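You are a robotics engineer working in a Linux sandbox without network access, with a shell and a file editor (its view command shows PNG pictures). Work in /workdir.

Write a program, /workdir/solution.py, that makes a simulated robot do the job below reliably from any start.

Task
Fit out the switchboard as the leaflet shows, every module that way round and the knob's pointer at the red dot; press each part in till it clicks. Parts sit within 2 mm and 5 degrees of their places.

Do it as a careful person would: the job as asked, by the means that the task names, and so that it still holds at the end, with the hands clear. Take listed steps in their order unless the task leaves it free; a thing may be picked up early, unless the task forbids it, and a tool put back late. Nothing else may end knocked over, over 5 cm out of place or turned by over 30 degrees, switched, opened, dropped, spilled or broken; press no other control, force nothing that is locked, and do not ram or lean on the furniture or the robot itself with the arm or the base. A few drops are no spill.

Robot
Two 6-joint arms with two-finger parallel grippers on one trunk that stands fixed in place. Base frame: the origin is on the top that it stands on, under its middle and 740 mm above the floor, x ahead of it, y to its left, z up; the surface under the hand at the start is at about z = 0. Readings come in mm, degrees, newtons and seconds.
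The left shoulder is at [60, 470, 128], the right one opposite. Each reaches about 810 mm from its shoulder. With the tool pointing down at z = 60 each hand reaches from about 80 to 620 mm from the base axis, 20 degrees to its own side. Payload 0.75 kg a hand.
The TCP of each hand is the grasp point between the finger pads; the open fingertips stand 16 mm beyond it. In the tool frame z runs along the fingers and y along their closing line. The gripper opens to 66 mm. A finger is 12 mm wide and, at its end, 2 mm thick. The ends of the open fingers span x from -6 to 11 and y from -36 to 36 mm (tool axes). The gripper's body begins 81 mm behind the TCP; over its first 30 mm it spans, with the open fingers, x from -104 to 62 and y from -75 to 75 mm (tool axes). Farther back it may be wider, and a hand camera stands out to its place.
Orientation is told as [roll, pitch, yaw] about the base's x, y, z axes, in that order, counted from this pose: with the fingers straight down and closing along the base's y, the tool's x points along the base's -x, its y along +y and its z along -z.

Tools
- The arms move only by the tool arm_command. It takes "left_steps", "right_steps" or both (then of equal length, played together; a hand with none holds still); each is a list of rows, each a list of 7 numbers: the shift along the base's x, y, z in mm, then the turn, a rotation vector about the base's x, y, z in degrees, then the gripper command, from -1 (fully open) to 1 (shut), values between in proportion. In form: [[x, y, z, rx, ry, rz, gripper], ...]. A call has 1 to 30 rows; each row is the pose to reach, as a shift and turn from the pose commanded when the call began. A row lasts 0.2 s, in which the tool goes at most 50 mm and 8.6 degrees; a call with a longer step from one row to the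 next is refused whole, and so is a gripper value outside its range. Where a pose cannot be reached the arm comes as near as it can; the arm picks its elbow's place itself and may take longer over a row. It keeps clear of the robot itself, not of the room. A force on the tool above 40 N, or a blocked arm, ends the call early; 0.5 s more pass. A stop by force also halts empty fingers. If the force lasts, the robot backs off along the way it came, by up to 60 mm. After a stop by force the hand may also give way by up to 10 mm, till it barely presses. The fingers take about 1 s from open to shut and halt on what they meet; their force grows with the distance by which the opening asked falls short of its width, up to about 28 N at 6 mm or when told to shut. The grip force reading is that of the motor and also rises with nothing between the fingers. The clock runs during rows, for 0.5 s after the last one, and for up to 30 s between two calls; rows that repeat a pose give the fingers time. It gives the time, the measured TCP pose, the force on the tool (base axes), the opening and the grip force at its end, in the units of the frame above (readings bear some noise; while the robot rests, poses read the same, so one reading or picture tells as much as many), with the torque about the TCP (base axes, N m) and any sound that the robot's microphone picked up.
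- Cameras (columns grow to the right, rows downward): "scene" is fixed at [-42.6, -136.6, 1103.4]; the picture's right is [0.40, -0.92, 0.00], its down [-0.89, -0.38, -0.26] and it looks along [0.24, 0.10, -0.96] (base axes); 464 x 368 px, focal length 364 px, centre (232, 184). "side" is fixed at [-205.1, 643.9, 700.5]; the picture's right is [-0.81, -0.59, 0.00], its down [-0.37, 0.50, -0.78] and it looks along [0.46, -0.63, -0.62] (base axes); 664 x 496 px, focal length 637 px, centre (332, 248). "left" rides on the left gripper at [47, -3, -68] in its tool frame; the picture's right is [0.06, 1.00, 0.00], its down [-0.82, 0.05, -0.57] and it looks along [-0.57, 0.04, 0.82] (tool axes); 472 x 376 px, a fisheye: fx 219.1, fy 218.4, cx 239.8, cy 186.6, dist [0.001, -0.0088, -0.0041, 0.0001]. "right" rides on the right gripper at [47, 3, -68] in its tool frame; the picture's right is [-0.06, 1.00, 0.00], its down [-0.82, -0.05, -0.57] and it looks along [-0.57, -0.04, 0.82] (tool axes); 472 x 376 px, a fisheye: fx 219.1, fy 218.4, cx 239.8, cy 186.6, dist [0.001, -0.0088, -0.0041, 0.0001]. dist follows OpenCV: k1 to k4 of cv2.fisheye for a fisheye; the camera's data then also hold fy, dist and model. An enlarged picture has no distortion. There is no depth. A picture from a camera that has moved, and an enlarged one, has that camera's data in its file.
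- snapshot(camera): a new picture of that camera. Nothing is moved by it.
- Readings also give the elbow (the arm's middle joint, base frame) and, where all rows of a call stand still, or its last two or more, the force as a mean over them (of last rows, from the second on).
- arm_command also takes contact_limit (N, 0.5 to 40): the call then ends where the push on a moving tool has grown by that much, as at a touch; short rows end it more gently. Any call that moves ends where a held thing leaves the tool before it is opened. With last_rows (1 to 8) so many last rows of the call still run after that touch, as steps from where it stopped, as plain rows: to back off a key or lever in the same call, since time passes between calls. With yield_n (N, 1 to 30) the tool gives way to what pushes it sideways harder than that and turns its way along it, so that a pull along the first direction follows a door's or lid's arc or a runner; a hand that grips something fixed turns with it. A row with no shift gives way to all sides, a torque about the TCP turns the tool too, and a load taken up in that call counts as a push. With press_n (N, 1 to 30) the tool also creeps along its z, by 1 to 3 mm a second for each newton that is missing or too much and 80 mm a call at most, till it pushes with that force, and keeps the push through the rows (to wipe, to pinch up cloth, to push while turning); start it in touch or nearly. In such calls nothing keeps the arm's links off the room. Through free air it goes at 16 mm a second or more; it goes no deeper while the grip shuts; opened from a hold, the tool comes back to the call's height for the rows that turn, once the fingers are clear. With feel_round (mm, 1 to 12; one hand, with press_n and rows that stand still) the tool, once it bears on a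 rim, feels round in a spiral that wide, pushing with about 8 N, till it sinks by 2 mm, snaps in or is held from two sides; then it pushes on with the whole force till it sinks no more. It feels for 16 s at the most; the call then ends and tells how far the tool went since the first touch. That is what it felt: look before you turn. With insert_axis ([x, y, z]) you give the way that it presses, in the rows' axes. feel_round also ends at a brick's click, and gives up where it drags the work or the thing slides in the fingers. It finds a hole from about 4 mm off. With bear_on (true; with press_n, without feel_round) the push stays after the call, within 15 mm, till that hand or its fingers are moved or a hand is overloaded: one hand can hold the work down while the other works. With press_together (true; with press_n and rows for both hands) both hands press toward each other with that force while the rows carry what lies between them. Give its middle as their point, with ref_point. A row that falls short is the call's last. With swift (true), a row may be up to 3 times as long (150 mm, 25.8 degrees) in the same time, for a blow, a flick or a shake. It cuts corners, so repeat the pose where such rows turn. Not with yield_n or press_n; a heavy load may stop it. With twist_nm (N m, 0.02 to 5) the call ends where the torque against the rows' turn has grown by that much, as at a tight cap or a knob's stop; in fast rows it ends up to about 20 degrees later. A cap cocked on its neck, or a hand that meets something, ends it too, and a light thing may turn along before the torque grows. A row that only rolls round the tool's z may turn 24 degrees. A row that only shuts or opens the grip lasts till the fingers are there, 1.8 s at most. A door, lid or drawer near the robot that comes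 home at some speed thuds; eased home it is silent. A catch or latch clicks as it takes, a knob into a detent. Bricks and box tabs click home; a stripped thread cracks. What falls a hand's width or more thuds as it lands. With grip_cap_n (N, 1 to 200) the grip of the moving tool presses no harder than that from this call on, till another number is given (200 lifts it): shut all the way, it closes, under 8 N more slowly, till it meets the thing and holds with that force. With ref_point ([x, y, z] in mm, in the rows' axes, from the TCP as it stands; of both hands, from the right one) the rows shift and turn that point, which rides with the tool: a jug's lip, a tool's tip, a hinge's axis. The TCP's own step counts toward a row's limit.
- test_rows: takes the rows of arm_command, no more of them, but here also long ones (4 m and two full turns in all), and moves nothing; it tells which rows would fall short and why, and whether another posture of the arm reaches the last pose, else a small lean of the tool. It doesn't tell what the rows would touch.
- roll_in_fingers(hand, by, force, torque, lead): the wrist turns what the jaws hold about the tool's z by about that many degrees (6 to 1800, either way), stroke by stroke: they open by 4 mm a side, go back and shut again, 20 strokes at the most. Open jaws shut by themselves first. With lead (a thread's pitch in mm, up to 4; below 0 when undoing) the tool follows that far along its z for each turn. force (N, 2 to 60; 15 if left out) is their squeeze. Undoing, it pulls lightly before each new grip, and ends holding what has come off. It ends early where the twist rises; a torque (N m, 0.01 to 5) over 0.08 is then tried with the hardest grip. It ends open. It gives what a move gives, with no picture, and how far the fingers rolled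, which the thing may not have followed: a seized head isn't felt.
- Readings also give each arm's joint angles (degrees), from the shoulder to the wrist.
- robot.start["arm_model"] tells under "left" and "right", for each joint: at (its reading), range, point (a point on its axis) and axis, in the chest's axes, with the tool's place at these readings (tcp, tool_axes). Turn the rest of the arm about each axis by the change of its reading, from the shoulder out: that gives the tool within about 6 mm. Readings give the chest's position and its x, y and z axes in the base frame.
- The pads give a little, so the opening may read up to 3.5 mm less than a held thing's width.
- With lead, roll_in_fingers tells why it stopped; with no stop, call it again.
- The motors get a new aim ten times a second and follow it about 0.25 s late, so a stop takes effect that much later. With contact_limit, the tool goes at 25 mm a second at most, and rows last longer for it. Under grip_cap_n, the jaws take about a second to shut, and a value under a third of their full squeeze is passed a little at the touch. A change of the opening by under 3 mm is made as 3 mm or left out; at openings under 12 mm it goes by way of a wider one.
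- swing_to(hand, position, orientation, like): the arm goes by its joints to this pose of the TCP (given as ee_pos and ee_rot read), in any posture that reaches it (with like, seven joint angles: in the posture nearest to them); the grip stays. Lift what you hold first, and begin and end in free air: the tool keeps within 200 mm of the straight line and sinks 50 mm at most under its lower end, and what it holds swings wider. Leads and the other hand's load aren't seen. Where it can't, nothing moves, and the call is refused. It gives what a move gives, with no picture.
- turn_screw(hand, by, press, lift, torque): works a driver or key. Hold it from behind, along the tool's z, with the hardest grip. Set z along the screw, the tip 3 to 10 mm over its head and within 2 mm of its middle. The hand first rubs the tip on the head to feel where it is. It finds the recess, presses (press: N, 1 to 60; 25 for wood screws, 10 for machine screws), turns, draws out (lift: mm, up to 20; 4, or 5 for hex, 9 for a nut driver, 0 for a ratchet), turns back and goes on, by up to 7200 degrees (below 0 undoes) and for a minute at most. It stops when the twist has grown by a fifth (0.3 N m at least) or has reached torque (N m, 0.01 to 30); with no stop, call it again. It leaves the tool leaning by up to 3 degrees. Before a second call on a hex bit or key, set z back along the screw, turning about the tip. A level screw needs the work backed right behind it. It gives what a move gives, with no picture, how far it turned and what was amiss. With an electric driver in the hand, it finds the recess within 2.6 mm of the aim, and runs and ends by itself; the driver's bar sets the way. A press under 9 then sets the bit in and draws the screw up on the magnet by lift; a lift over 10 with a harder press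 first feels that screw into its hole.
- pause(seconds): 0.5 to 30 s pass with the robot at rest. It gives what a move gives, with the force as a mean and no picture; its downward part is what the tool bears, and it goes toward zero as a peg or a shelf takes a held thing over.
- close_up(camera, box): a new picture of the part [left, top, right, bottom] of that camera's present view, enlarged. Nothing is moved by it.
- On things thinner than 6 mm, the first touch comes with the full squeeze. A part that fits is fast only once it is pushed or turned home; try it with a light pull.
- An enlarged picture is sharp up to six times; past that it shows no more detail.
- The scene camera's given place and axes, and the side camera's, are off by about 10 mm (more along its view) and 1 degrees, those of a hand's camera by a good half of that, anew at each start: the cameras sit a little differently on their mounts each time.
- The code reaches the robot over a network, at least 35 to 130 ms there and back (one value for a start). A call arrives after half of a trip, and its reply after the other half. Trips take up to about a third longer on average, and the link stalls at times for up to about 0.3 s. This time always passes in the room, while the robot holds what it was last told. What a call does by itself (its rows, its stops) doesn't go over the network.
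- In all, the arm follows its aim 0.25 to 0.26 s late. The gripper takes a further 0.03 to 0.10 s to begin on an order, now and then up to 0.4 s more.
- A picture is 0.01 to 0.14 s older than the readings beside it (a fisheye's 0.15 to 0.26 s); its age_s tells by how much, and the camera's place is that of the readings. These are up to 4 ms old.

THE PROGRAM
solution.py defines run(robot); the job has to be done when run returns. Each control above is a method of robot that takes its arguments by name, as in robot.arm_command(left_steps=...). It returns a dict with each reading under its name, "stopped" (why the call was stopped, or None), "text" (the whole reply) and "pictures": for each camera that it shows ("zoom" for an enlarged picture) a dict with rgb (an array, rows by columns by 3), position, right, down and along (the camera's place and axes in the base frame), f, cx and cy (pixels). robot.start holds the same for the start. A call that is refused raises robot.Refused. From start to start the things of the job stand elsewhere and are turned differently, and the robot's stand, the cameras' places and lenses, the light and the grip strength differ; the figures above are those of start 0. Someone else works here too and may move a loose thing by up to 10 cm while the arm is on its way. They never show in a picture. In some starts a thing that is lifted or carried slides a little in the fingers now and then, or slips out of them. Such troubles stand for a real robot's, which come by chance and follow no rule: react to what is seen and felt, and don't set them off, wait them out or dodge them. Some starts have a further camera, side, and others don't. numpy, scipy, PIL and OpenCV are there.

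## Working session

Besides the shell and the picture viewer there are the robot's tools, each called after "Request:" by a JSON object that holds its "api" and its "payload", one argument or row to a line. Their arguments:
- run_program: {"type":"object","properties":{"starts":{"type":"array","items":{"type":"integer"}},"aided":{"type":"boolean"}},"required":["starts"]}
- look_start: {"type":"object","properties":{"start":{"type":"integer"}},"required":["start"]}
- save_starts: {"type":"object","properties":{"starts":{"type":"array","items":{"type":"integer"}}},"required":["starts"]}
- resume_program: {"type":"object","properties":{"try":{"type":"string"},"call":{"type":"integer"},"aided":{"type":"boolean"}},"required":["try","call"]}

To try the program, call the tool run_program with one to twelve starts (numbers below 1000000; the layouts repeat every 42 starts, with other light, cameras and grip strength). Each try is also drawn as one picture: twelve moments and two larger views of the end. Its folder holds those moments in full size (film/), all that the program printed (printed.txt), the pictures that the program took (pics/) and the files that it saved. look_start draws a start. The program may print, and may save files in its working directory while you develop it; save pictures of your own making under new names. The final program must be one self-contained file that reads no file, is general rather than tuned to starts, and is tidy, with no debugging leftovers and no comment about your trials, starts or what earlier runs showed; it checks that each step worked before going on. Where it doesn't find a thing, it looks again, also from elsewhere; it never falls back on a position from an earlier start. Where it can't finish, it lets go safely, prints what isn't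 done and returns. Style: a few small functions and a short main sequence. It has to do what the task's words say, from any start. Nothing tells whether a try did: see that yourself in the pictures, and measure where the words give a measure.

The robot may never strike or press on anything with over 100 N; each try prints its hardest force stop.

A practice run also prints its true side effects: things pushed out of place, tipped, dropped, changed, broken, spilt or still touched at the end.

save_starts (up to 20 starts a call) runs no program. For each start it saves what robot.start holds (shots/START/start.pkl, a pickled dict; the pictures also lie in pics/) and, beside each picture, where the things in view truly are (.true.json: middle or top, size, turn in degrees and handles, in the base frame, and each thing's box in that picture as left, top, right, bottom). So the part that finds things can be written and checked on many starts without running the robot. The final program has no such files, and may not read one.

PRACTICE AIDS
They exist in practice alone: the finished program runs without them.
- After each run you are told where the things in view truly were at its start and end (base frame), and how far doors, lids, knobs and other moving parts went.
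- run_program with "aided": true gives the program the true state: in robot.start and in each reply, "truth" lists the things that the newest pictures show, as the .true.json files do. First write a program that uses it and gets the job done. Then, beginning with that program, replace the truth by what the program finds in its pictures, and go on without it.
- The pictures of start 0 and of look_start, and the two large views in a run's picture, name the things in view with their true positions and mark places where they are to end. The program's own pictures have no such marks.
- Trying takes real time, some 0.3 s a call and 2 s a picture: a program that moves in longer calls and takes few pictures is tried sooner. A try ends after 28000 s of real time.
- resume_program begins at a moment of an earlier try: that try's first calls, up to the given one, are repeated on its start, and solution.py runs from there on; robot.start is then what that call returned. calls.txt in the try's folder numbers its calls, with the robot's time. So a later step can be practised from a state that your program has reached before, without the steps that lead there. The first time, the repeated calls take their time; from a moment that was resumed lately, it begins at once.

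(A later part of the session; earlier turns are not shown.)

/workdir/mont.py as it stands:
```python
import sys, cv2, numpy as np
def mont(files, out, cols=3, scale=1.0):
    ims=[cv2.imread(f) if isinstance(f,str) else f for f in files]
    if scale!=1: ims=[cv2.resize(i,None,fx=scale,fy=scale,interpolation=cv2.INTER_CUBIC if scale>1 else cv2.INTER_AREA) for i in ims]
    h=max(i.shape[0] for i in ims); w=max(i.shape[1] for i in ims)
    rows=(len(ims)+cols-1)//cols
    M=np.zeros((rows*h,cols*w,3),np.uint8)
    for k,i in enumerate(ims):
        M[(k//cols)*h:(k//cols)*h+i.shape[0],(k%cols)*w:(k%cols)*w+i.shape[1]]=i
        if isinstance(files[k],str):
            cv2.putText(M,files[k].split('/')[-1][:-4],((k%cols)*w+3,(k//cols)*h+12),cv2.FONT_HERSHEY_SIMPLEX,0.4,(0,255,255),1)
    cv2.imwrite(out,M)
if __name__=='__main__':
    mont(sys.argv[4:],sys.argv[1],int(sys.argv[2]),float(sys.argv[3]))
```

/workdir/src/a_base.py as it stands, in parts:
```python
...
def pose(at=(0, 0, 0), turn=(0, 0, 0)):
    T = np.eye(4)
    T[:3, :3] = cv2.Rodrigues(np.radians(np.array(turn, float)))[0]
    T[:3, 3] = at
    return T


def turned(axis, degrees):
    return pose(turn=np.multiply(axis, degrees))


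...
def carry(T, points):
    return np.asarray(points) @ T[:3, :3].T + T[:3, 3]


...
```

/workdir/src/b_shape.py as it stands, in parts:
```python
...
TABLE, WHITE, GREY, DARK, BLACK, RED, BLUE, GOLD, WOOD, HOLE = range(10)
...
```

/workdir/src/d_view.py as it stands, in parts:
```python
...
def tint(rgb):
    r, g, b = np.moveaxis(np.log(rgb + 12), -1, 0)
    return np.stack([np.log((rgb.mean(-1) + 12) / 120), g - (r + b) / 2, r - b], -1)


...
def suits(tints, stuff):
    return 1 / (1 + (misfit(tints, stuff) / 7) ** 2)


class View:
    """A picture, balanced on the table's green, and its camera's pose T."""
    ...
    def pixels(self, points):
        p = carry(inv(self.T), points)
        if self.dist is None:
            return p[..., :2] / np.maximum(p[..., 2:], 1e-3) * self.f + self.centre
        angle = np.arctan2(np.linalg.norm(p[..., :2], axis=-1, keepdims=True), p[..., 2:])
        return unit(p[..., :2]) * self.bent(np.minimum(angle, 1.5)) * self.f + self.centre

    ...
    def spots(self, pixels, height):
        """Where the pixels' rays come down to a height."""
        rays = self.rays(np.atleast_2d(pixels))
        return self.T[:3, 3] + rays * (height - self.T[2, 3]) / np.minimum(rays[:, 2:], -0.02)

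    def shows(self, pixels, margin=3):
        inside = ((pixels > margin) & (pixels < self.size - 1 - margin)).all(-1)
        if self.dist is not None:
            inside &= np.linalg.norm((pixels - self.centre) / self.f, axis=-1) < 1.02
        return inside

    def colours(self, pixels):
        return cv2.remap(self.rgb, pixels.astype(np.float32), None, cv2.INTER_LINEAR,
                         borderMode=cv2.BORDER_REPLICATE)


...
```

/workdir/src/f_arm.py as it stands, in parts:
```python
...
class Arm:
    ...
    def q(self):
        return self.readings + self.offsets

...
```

```bash
cd /workdir; cut -c1-220 runs/011_start8/printed.txt | grep -v '^right_\|^left_\|^chest' | head -70; ls runs/011_start8/pics | tail -30
```

```text
cal right 0.97 [ 0.34  6.26 -8.81 -0.33 -3.21  2.3 ] err [ 1.22 -1.47  0.55 -0.22  0.38 -0.17]
cal right 0.99 [-2.88 -4.34  1.12  0.02 -0.09  0.52] err [-0.45  2.1   3.02  0.73 -0.38 -0.2 ]
cal right 0.96 [-0.52 -0.56  0.6   0.19  0.46  0.22] err [-0.32  1.13 -3.61 -0.67  0.6  -0.02]
cal right 0.98 [ 0.15 -0.41  0.4   0.19  0.18 -0.04] err [-0.22 -0.17  2.66  0.16 -0.8   0.35]
cal right 0.98 [ 0.11 -0.56  0.08 -0.03 -0.22  0.03] err [-1.17 -0.35 -2.49  0.2   0.27  0.04]
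cal right 0.98 [-0.35 -0.05 -0.2  -0.09  0.13  0.04] err [ 1.4  -0.59  3.88  0.7  -0.05 -0.43]
cal right 0.96 [-0.88 -0.27 -0.37 -0.19  0.32  0.05] err [ 0.31 -0.25 -4.85 -0.71 -0.2   0.04]
x [-6.11  1.95  0.07 -0.63 -0.11 -0.21  2.24  1.65  1.05 -0.23 -0.07 -6.57  0.44 -0.37  0.04] rms 0.5539778747290245
part 0.8661952 [-6.02  1.53  1.01 -0.32  0.06  0.53]
at [ 0.39  0.18  0.02  0.02 -0.2   0.09]
down t 56.0 T [ 231.4  -295.1    35.53] F [ 0.9  2.2 -5.1] gap 66.0 gf 0.1 stop None []
shut t 57.6 T [ 231.7  -294.98   35.94] F [ 0.4  2.8 -0.6] gap 43.8 gf 32.6 stop None []
.8, -0.6]
right joints allow a turn about the tool's z of: [220.0, -120.0]
up t 59.1 T [ 228.89 -294.85  114.82] F [ 0.9  0.4 -5.8] gap 43.8 gf 32.3 stop None []
held 0.91858625 [ 0.11  0.74  0.11 -0.02  0.22  0.26]
h 40 held 0.88 [0.42 0.21 0.5  0.03 0.24 0.14] box 0.95 [-0.14 -0.6  -0.11 -0.04  0.11 -0.01] 
   rel [-0.98 -0.01 39.94  0.15 -0.14 -0.12]
h 28 held 0.84 [ 0.15 -0.34 -0.23 -0.19  0.05 -0.06] box 0.96 [ 0.27 -0.61  0.28 -0.02  0.07 -0.03] 
   rel [ 0.29 -1.27 28.   -0.37 -0.41  0.5 ]
h 22.5 held 0.9 [-0.44  0.38  0.02 -0.05 -0.01  0.04] box 0.97 [ 0.15 -0.28  0.33 -0.    0.08 -0.03] 
   rel [ 0.21 -0.02 21.45  0.   -0.13 -0.31]
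in17 t 68.0 T [258.05  12.68  71.61] F [0.2 3.1 3.6] gap 43.8 gf 33.0 stop None []
   rel [ 0.11  0.12 16.54 -0.    0.18  0.04]
in12 t 69.0 T [258.07  12.78  69.8 ] F [0.  0.1 5.4] gap 43.8 gf 32.8 stop None []
   rel [ 0.01  0.21 14.72  0.1   0.19  0.13]
in7 t 70.2 T [257.99  12.79  65.51] F [ 0.8 -0.1  8. ] gap 43.8 gf 32.6 stop None []
   rel [ 0.    0.08 10.44  0.01  0.16 -0.39]
held 0.7999707 [ 0.29  0.15  0.65 -0.17  0.11 -0.16]
open t 71.9 T [257.2   13.12  60.66] F [ 1.8 -1.2  2.7] gap 59.8 gf 0.1 stop None []
before press 0.8559047 [ 0.35 -0.22  9.32  3.04  0.41  0.09]
over t 76.8 T [256.77  12.55  81.45] F [0.9 1.4 3.7] gap 0.0 gf 23.8 stop None []
press0 t 78.2 T [256.1   12.56  76.34] F [1.3 2.5 4.3] gap 0.0 gf 23.3 stop None []
press1 t 79.6 T [256.03  12.85  73.82] F [1.2 1.2 6.7] gap 0.0 gf 24.2 stop None []
press2 t 81.0 T [256.35  12.85  71.81] F [ 1.1  2.3 10.9] gap 0.0 gf 24.1 stop None []
press3 t 82.4 T [256.86  13.35  71.38] F [ 1.   0.7 14.1] gap 0.0 gf 23.9 stop None []
press4 t 83.8 T [257.38  13.44  69.95] F [ 0.5 -0.4 17.4] gap 0.0 gf 24.1 stop None []
press5 t 85.2 T [257.62  12.85  66.12] F [ 1.  -0.2 13.3] gap 0.0 gf 24.3 stop None []
press6 t 86.7 T [257.83  12.94  65.71] F [ 0.1 -0.7 21.7] gap 0.0 gf 23.4 stop None []
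press7 t 88.1 T [257.84  12.94  65.7 ] F [-0.2 -1.6 26.3] gap 0.0 gf 23.9 stop None []
press8 t 89.5 T [257.86  12.94  65.78] F [-2.  -5.3 26.1] gap 0.0 gf 24.0 stop None []
press9 t 90.9 T [257.87  12.94  65.76] F [-1.5 -6.1 33.8] gap 0.0 gf 24.1 stop None []
press10 t 92.3 T [258.    13.83  65.33] F [-2.3 -5.6 36.4] gap 0.0 gf 24.0 stop None []
press11 t 93.6 T [259.32  14.21  66.18] F [-0.3 -0.9  0.1] gap 0.0 gf 0.1 stop stopped in row 4 (right hand): the force on the tool passed its limit at 42 N (the readings are from after the stop); the commanded pose is n
t: [-3.9, -2.5, 92.0]
right joints allow a turn about the tool's z of: [190.0, -150.0]
stops so far: 1, the hardest at 42 N
stopped in row 4 (right hand): the force on the tool passed its limit at 42 N (the readings are from after the stop); the commanded pose is now the measured one
after press 0.9233502 [-1.49  0.33  2.16 -0.82 -0.36  0.32]
part 0.9318902 [-5.34  2.28  1.54  0.16  0.1  -0.1 ]
at [-0.89  0.87 -0.11  0.12  0.08  0.3 ]
down t 113.2 T [ 255.83 -224.95   35.93] F [-0.1 -0.6 -6.3] gap 66.0 gf 0.0 stop None []
shut t 114.8 T [ 256.31 -224.76   37.42] F [ 0.7 -0.8  0.5] gap 43.8 gf 32.7 stop None []
1.01, -1.62]
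right joints allow a turn about the tool's z of: [40.0, -300.0]
stops so far: 1, the hardest at 42 N
up t 116.3 T [ 256.41 -224.11  114.8 ] F [ 0.3  0.6 -6.1] gap 43.8 gf 33.3 stop None []
held 0.9029818 [-1.08 -0.24  0.67  0.11  0.15  0.26]
h 40 held 0.95 [ 0.59  1.19  0.23 -0.29  0.08 -0.06] box 0.93 [ 0.32  1.53 -0.11  0.03  0.04  0.09] 
   rel [ 1.92 -2.41 39.97 -0.33 -0.22  0.12]
h 28 held 0.9 [ 0.03 -0.55 -0.13  0.12 -0.01  0.24] box 0.92 [ 1.58  1.58  0.23  0.14 -0.01 -0.19] 
   rel [ 0.64 -1.49 27.35  0.07 -0.02  0.06]
h 22.5 held 0.96 [ 0.34  0.67  0.39 -0.13  0.07 -0.27] box 0.92 [0.4  1.14 0.05 0.03 0.1  0.1 ] 
   rel [-0.03  0.25 22.14 -0.03 -0.09 -0.17]
in17 t 131.4 T [172.93 -64.38  74.38] F [1.  0.8 3.6] gap 43.8 gf 32.9 stop None []
   rel [-0.48  0.47 18.72  0.07  0.02  0.1 ]
in12 t 132.5 T [172.11 -64.86  67.68] F [0.1 0.6 3.6] gap 43.8 gf 33.3 stop None []
   rel [-0.05 -0.39 12.02 -0.01  0.11 -0.04]
in7 t 133.6 T [172.75 -64.66  62.48] F [-0.4  0.1  3.7] gap 43.8 gf 32.8 stop None []
   rel [-0.13  0.28  6.82  0.01 -0.09  0.04]
087_zoom.json
087_zoom.png
096_right.json
096_right.png
097_zoom.json
097_zoom.png
102_right.json
102_right.png
103_zoom.json
103_zoom.png
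105_right.json
105_right.png
106_zoom.json
106_zoom.png
109_right.json
109_right.png
110_zoom.json
110_zoom.png
114_right.json
114_right.png
115_zoom.json
115_zoom.png
120_right.json
120_right.png
121_zoom.json
121_zoom.png
134_right.json
134_right.png
135_zoom.json
135_zoom.png
```

View /workdir/runs/011_start8/film.png

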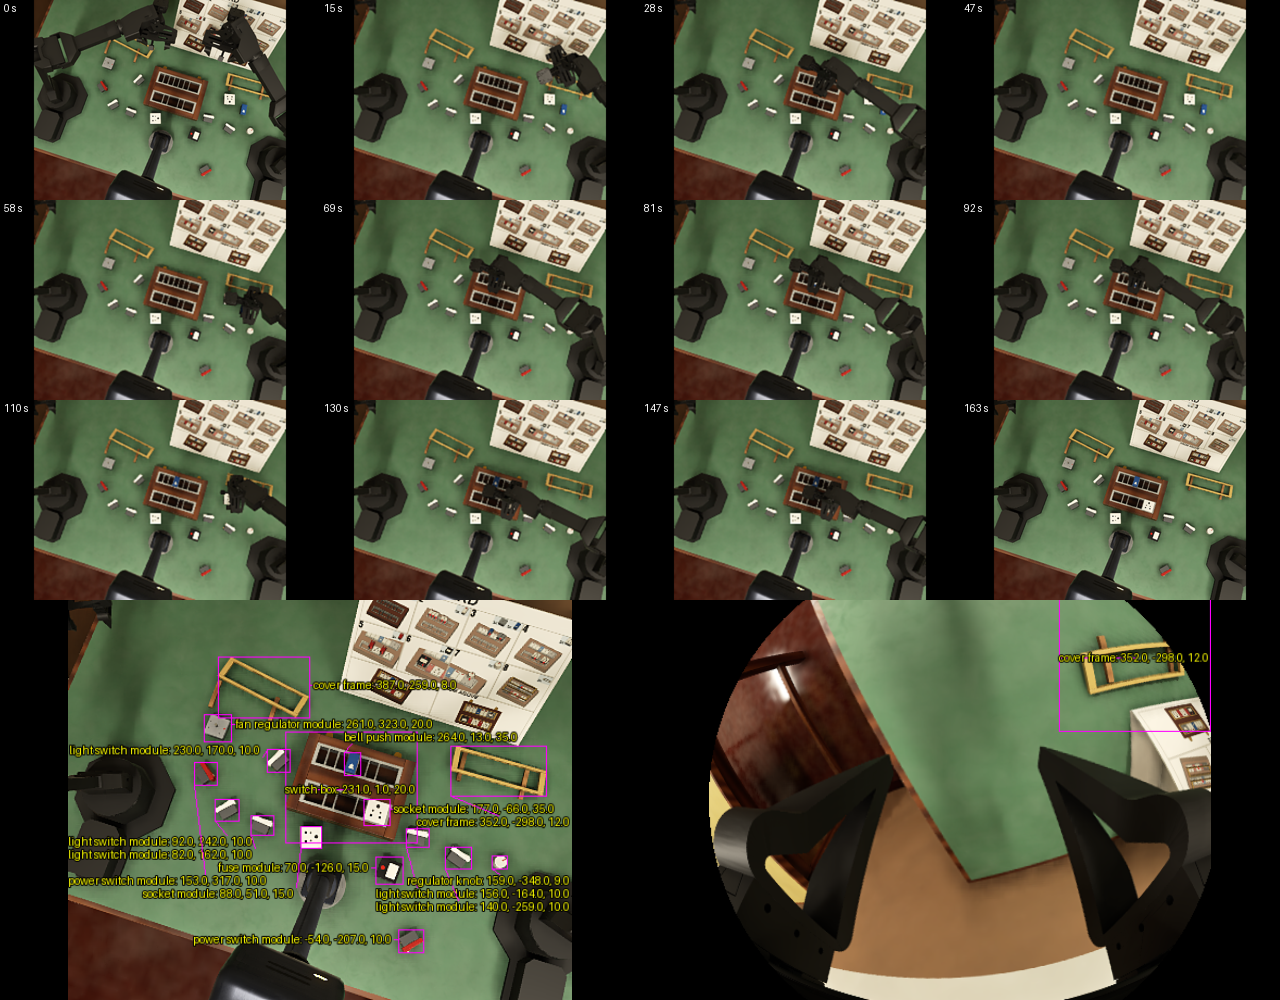

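```bash
cd /workdir; python3 - <<'EOF'
import pickle
L=pickle.load(open('runs/011_start8/rec.pkl','rb'))['log']
keys=set()
for i,(n,kw,r) in enumerate(L):
    new=set(r)-keys; keys|=set(r)
    if new and i: print(i,n,new)
    lines=[l for l in r['text'].split('\n') if not l.startswith(('left','right','chest','time','stops so'))]
    if n=='arm_command' and lines: print(i,r['time'],lines)
for i,(n,kw,r) in enumerate(L):
    if n=='arm_command' and abs(r['time']-85.2)<0.1: print(r['text']); print({k:v for k,v in r.items() if k not in('text','truth')})
EOF
tail -5 runs/011_start8/calls.txt
```

```text
1 arm_command {"left joints allow a turn about the tool's z of"}
2 arm_command {"right joints allow a turn about the tool's z of"}
5 snapshot {'taken'}
22 close_up {'3.61 times; it has an f, cx and cy of its own'}
26 arm_command {'left_mean force', 'right_mean force'}
29 close_up {'3.42 times; it has an f, cx and cy of its own'}
33 close_up {'3.44 times; it has an f, cx and cy of its own'}
36 close_up {'3.47 times; it has an f, cx and cy of its own'}
49 close_up {'3.97 times; it has an f, cx and cy of its own'}
56 arm_command {'heard'}
56 85.2 ['heard: snap']
62 arm_command {'stops so far', 'stopped in row 4 (right hand)'}
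62 93.6 ['stopped in row 4 (right hand): the force on the tool passed its limit at 42 N (the readings are from after the stop); the commanded pose is now the measured one']
65 close_up {'4.03 times; it has an f, cx and cy of its own'}
71 close_up {'3.39 times; it has an f, cx and cy of its own'}
79 close_up {'3.15 times; it has an f, cx and cy of its own'}
84 close_up {'3.22 times; it has an f, cx and cy of its own'}
87 close_up {'3.21 times; it has an f, cx and cy of its own'}
90 close_up {'3.19 times; it has an f, cx and cy of its own'}
95 close_up {'3.24 times; it has an f, cx and cy of its own'}
100 close_up {'3.77 times; it has an f, cx and cy of its own'}
106 147.4 ['heard: snap']
110 arm_command {'stopped in row 3 (right hand)'}
110 152.7 ['stopped in row 3 (right hand): the force on the tool passed its limit at 45 N (the readings are from after the stop); the commanded pose is now the measured one']
113 close_up {'3.85 times; it has an f, cx and cy of its own'}
time: 85.2
left_ee_pos: [328.8, 558.7, 229.1]
left_ee_rot: [0.3, -0.3, 18.0]
left_force: [0.7, 0.0, 0.2]
left_wrist_torque: [0.02, -0.02, 0.02]
left_finger_gap: 66.0
left_gripper_force: 0.1
left_joint angles: [-18.1, -14.6, 0.0, 105.5, -0.3, 88.9, -0.2]
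left_elbow: [42.9, 464.2, 433.0]
right_ee_pos: [261.0, 16.6, 64.4]
right_ee_rot: [-3.2, -1.2, 92.2]
right_force: [1.0, -0.2, 13.3]
right_wrist_torque: [-0.42, 0.1, -0.01]
right_finger_gap: 0.0
right_gripper_force: 24.3
right_joint angles: [68.5, 36.5, 0.0, 67.0, -2.6, 74.2, -23.1]
right_elbow: [143.1, -258.9, 334.0]
right joints allow a turn about the tool's z of: [190.0, -150.0]
chest position: [-0.0, 0.1, 128.1]
chest axes: [[1.0, 0.0, 0.0001], [0.0, 1.0, 0.0], [-0.0001, 0.0, 1.0]]
heard: snap
{'stopped': None, 'time': 85.2, 'left_ee_pos': [328.8, 558.7, 229.1], 'left_ee_rot': [0.3, -0.3, 18.0], 'left_force': [0.7, 0.0, 0.2], 'left_wrist_torque': [0.02, -0.02, 0.02], 'left_finger_gap': 66.0, 'left_gripper_force': 0.1, 'left_joint angles': [-18.1, -14.6, 0.0, 105.5, -0.3, 88.9, -0.2], 'left_elbow': [42.9, 464.2, 433.0], 'right_ee_pos': [261.0, 16.6, 64.4], 'right_ee_rot': [-3.2, -1.2, 92.2], 'right_force': [1.0, -0.2, 13.3], 'right_wrist_torque': [-0.42, 0.1, -0.01], 'right_finger_gap': 0.0, 'right_gripper_force': 24.3, 'right_joint angles': [68.5, 36.5, 0.0, 67.0, -2.6, 74.2, -23.1], 'right_elbow': [143.1, -258.9, 334.0], "right joints allow a turn about the tool's z of": [190.0, -150.0], 'chest position': [-0.0, 0.1, 128.1], 'chest axes': [[1.0, 0.0, 0.0001], [0.0, 1.0, 0.0], [-0.0001, 0.0, 1.0]], 'heard': 'snap', 'pictures': {}}
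111 154.1 s arm_command
112 154.2 s snapshot
113 154.3 s close_up
114 156.4 s arm_command
115 162.8 s arm_command
```

```bash
cd /workdir; cd runs/011_start8/pics; ls *zoom.png | tr '\n' ' '; python3 ../../../mont.py ../../../v/a.png 4 0.7 $(ls *zoom.png)
```

```text
030_zoom.png 038_zoom.png 043_zoom.png 046_zoom.png 049_zoom.png 055_zoom.png 061_zoom.png 080_zoom.png 087_zoom.png 097_zoom.png 103_zoom.png 106_zoom.png 110_zoom.png 115_zoom.png 121_zoom.png 135_zoom.png 
```

View /workdir/v/a.png

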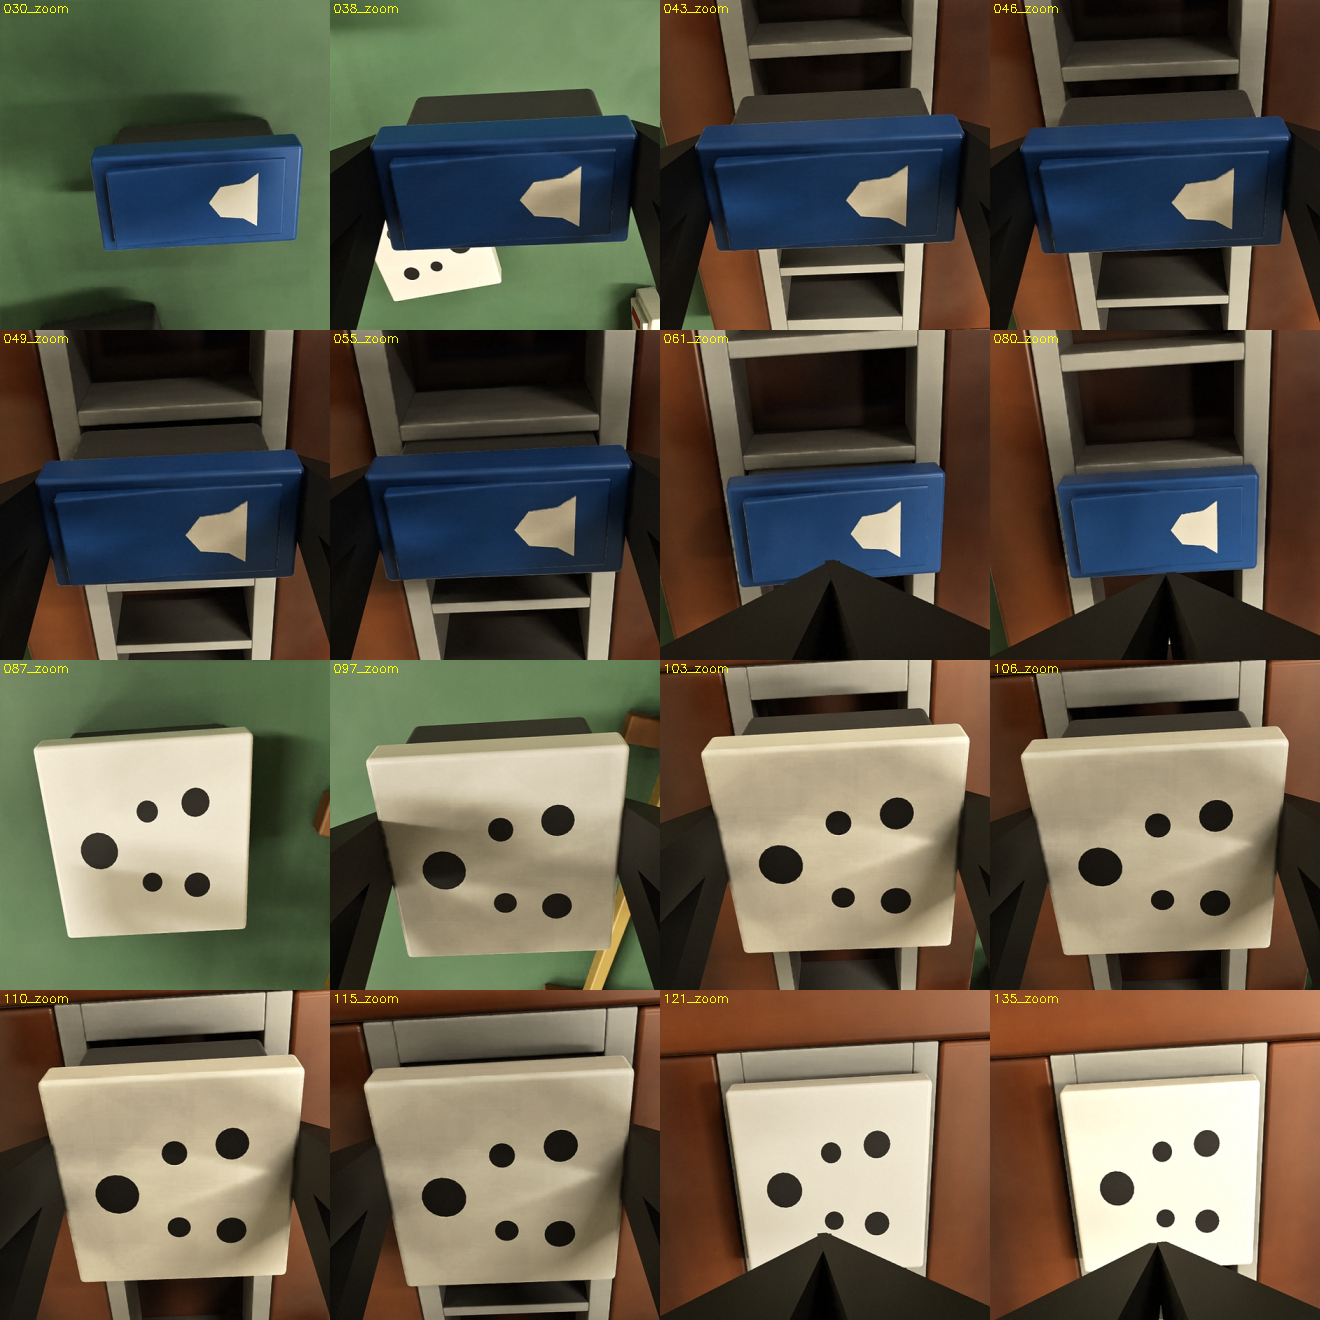

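```bash
cd /workdir; ls shots/*/pics/000_side.png | wc -l; python3 mont.py v/a.png 3 0.66 $(ls shots/{1,2,3,4,5,6,7,8,9,10,11,12,13,14,15,16,17,18,19,20}/pics/000_side.png 2>/dev/null | head -12); python3 mont.py v/b.png 4 0.72 shots/{1,3,4,5,6,12,18,28,31,35,37,38}/pics/000_scene.png
```

```text
42
```

View /workdir/v/a.png

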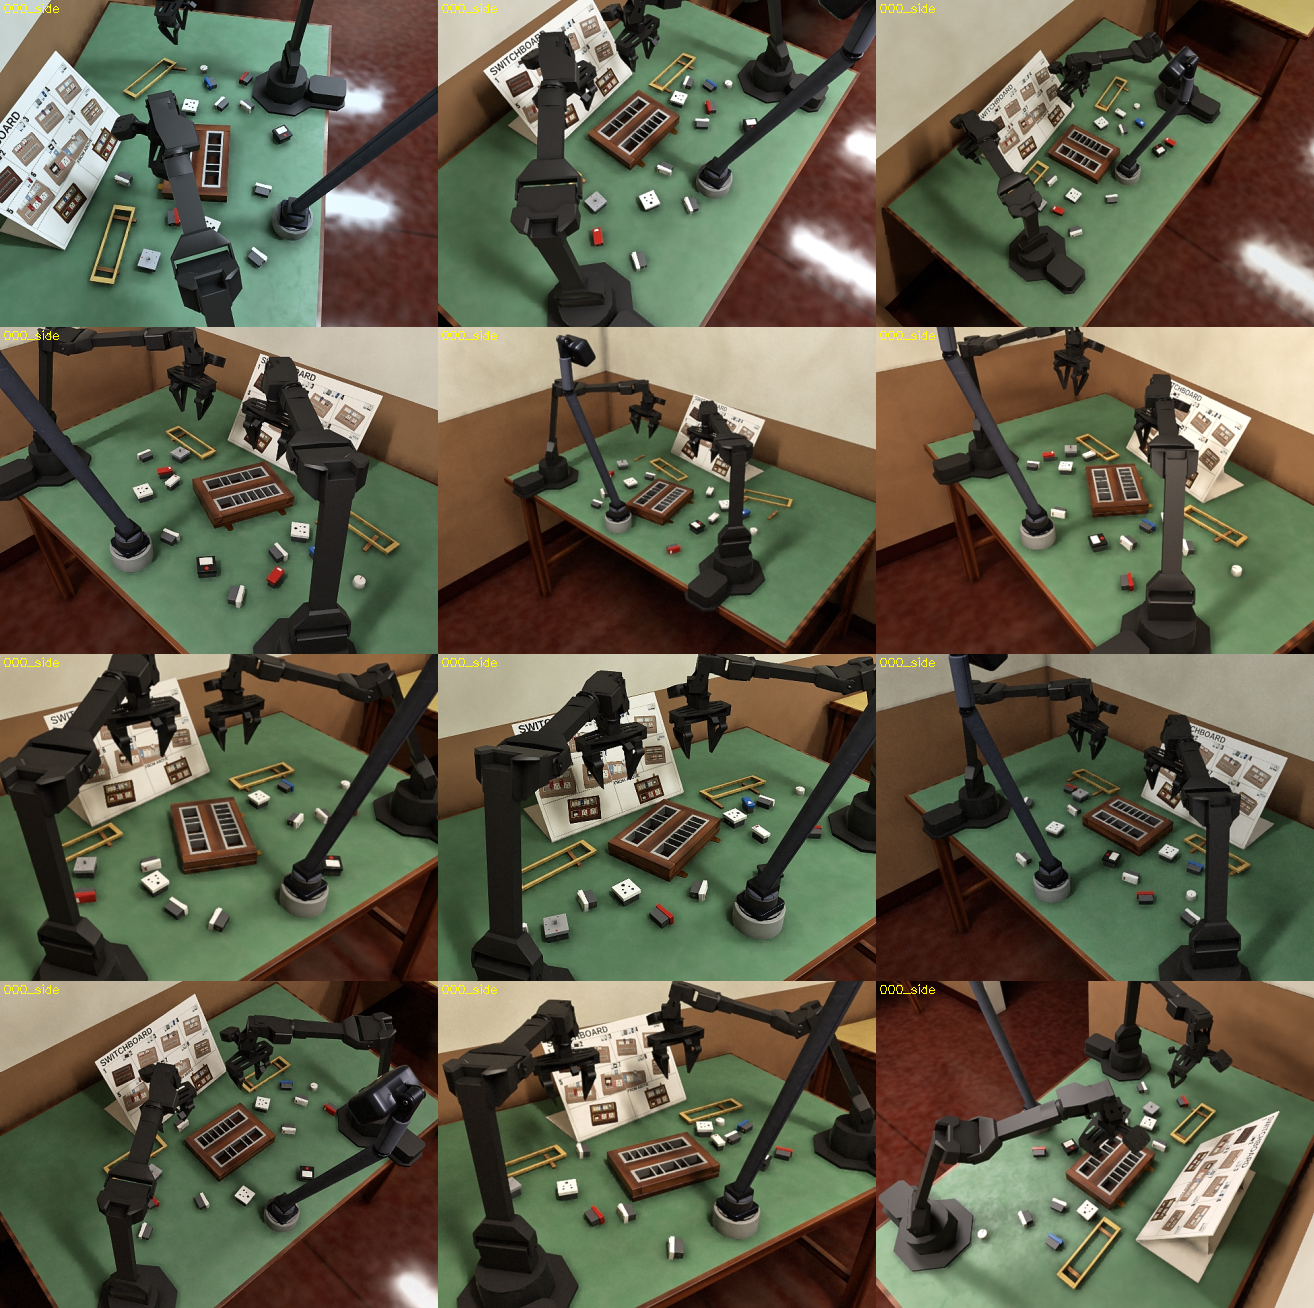

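View /workdir/v/b.png

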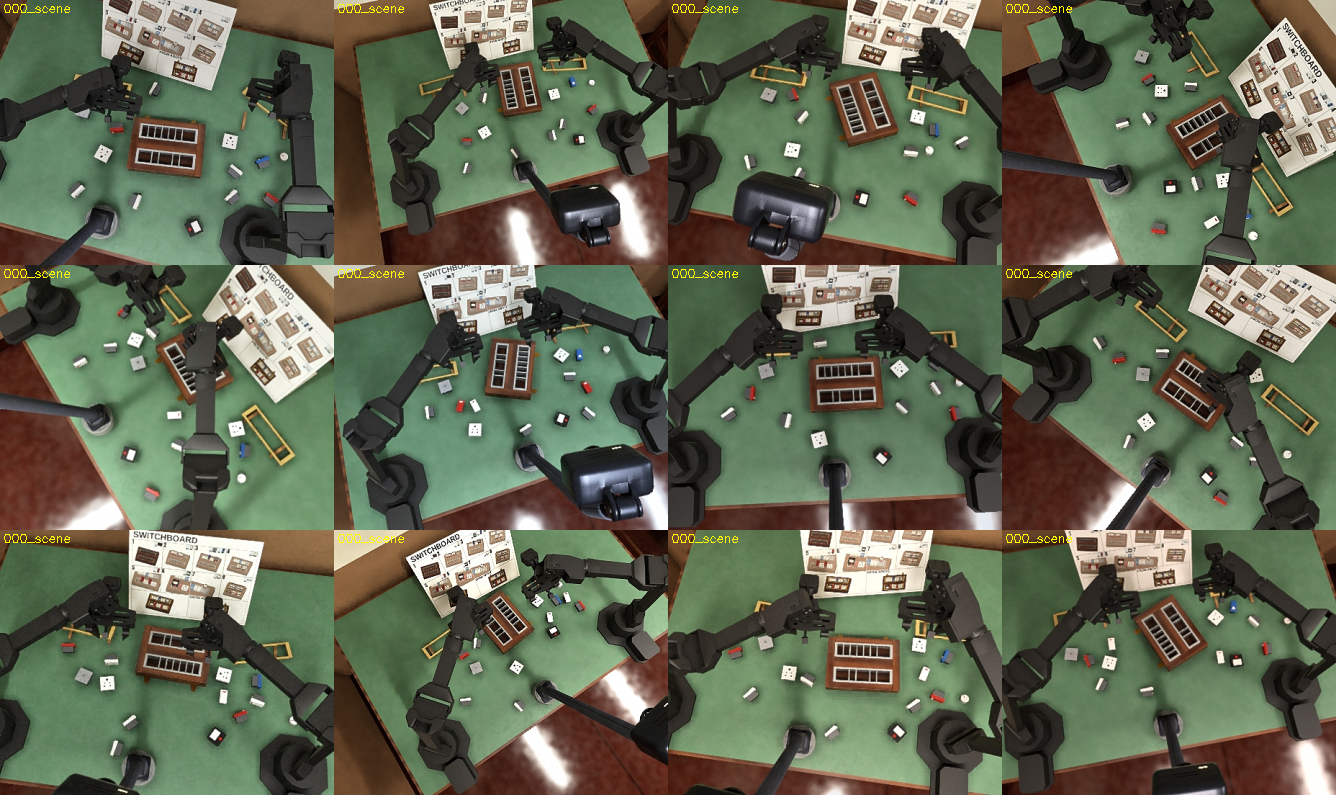

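```bash
cd /workdir; cat > t12.py <<'EOF'
from dv import *
from scipy.optimize import least_squares
ims=[]
for s in range(42):
    st=pickle.load(open(f'shots/{s}/start.pkl','rb')); v=View(st['pictures']['scene'])
    t=tint(v.rgb); m=((t[...,0]>0.25)&(np.abs(t[...,1])<0.1)&(np.abs(t[...,2])<0.3)).astype('u1')
    m=cv2.morphologyEx(m,cv2.MORPH_CLOSE,np.ones((3,3)))
    n,lab,stt,c=cv2.connectedComponentsWithStats(m)
    best=None
    for k in range(1,n):
        p=v.spots(c[k],0)[0]
        if stt[k,4]>1500 and 400<p[0]<1000 and abs(p[1])<400 and (best is None or stt[k,4]>stt[best,4]): best=k
    if best is None: continue
    hull=cv2.convexHull(np.argwhere(lab==best)[:,::-1].astype('i4')); q=cv2.approxPolyDP(hull,4,True)[:,0].astype(float)
    if len(q)!=4 or q[:,1].min()<2 or q[:,0].max()>461 or q[:,0].min()<2: continue
    g=v.spots(q,0); o=np.argsort(g[:,0]); lo=o[:2][np.argsort(g[o[:2],1])]; hi=o[2:][np.argsort(g[o[2:],1])]; q=q[np.r_[lo,hi]]
    def res(x):
        T=pose((x[0],x[1],0),Z*x[2])@turned(Y,x[3])
        return (v.pixels(carry(T,[(0,-x[4]/2,0),(0,x[4]/2,0),(0,-x[4]/2,x[5]),(0,x[4]/2,x[5])]))-q).ravel()
    f=least_squares(res,[500,0,0,30,400,300]); print(s,f.x,np.abs(f.fun).max())
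# overlay a guess of mast and bases
for s in (1,4,8,12):
    st=pickle.load(open(f'shots/{s}/start.pkl','rb')); v=View(st['pictures']['side']); im=np.clip(v.rgb[...,::-1],0,255).astype('u1').copy()
    a=np.radians(np.arange(0,360,10)); ring=lambda c,r: np.array(c)+r*np.c_[np.cos(a),np.sin(a),0*a]
    for c,r in [((0,0,0),42),((0,0,40),42),((0,0,80),28),((-30,0,200),20),((-80,0,400),20),((-130,0,600),20)]+[((60,y,z),r) for y in (470,-470) for z,r in ((10,100),(70,62),(150,55))]:
        cv2.polylines(im,[v.pixels(ring(c,r)).round().astype('i4')],True,(255,0,255))
    ims.append(im)
mont(ims,'v/a.png',2)
EOF
python3 t12.py
```

```text
0 [469.4  -64.99  -6.06  29.12 412.36 292.91] 0.5912638969734587
7 [530.71  -1.77   3.72  31.98 415.26 290.69] 0.16917305728870247
15 [531.74  83.36   8.4   29.65 420.66 299.54] 0.19566566756867587
16 [492.16  23.88   0.59  23.82 403.41 326.71] 0.419113006152088
34 [580.38 -86.98 -14.47  21.66 408.45 321.87] 0.5416315024803566
```

View /workdir/v/a.png

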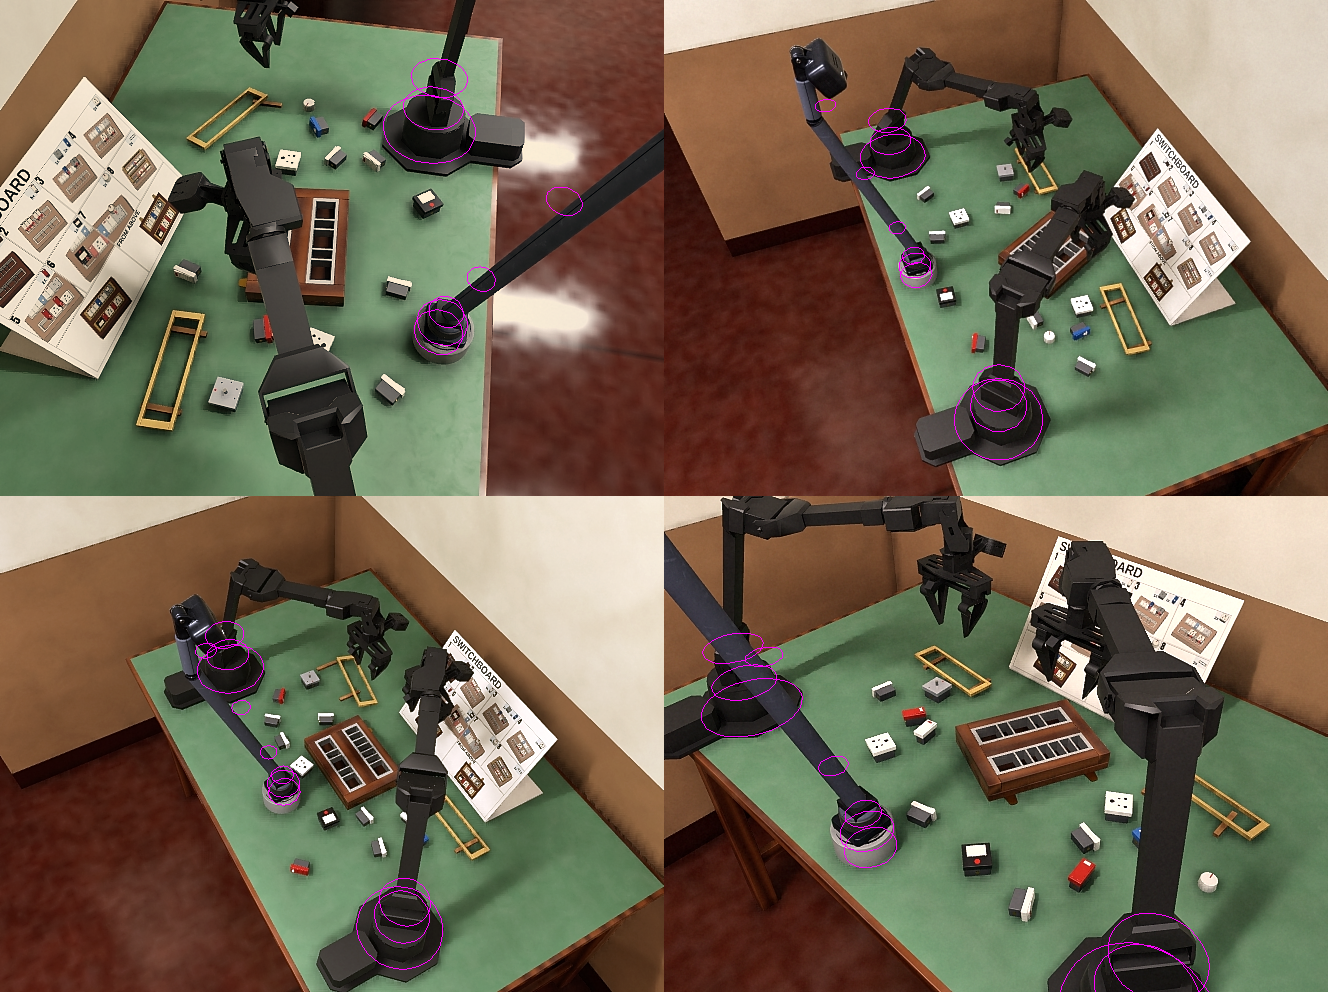

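```bash
cd /workdir
cat > t13.py <<'EOF'
from dv import *
CELL=3; CORNER=np.array([-240,-720]); 
GRID=np.stack(np.meshgrid(np.arange(-240,840,CELL),np.arange(-720,720,CELL),indexing='ij'),-1).astype(float)
def plan_view(v,h):
    px=v.pixels(np.dstack([GRID,np.full(GRID.shape[:2],h)])); return v.colours(px),v.shows(px,0)
ims=[]; vals={}
for s in range(42):
    st=pickle.load(open(f'shots/{s}/start.pkl','rb')); v=View(st['pictures']['scene'])
    rgb,ok=plan_view(v,20); t=tint(rgb)
    green=ok&(suits(t,TABLE)>0.5)
    ev=np.max([suits(t,k) for k in (WHITE,GREY,RED,BLUE)],0)*ok
    if s in (1,4,5,12,28,33):
        ims+= [np.clip(rgb[::-1,::-1,::-1],0,255).astype('u1'),cv2.cvtColor((green[::-1,::-1]*255).astype('u1'),8),cv2.cvtColor((ev[::-1,::-1]*255).astype('u1'),8)]
mont(ims,'v/a.png',3,0.8)
EOF
python3 t13.py
```

```text
(no output)
```

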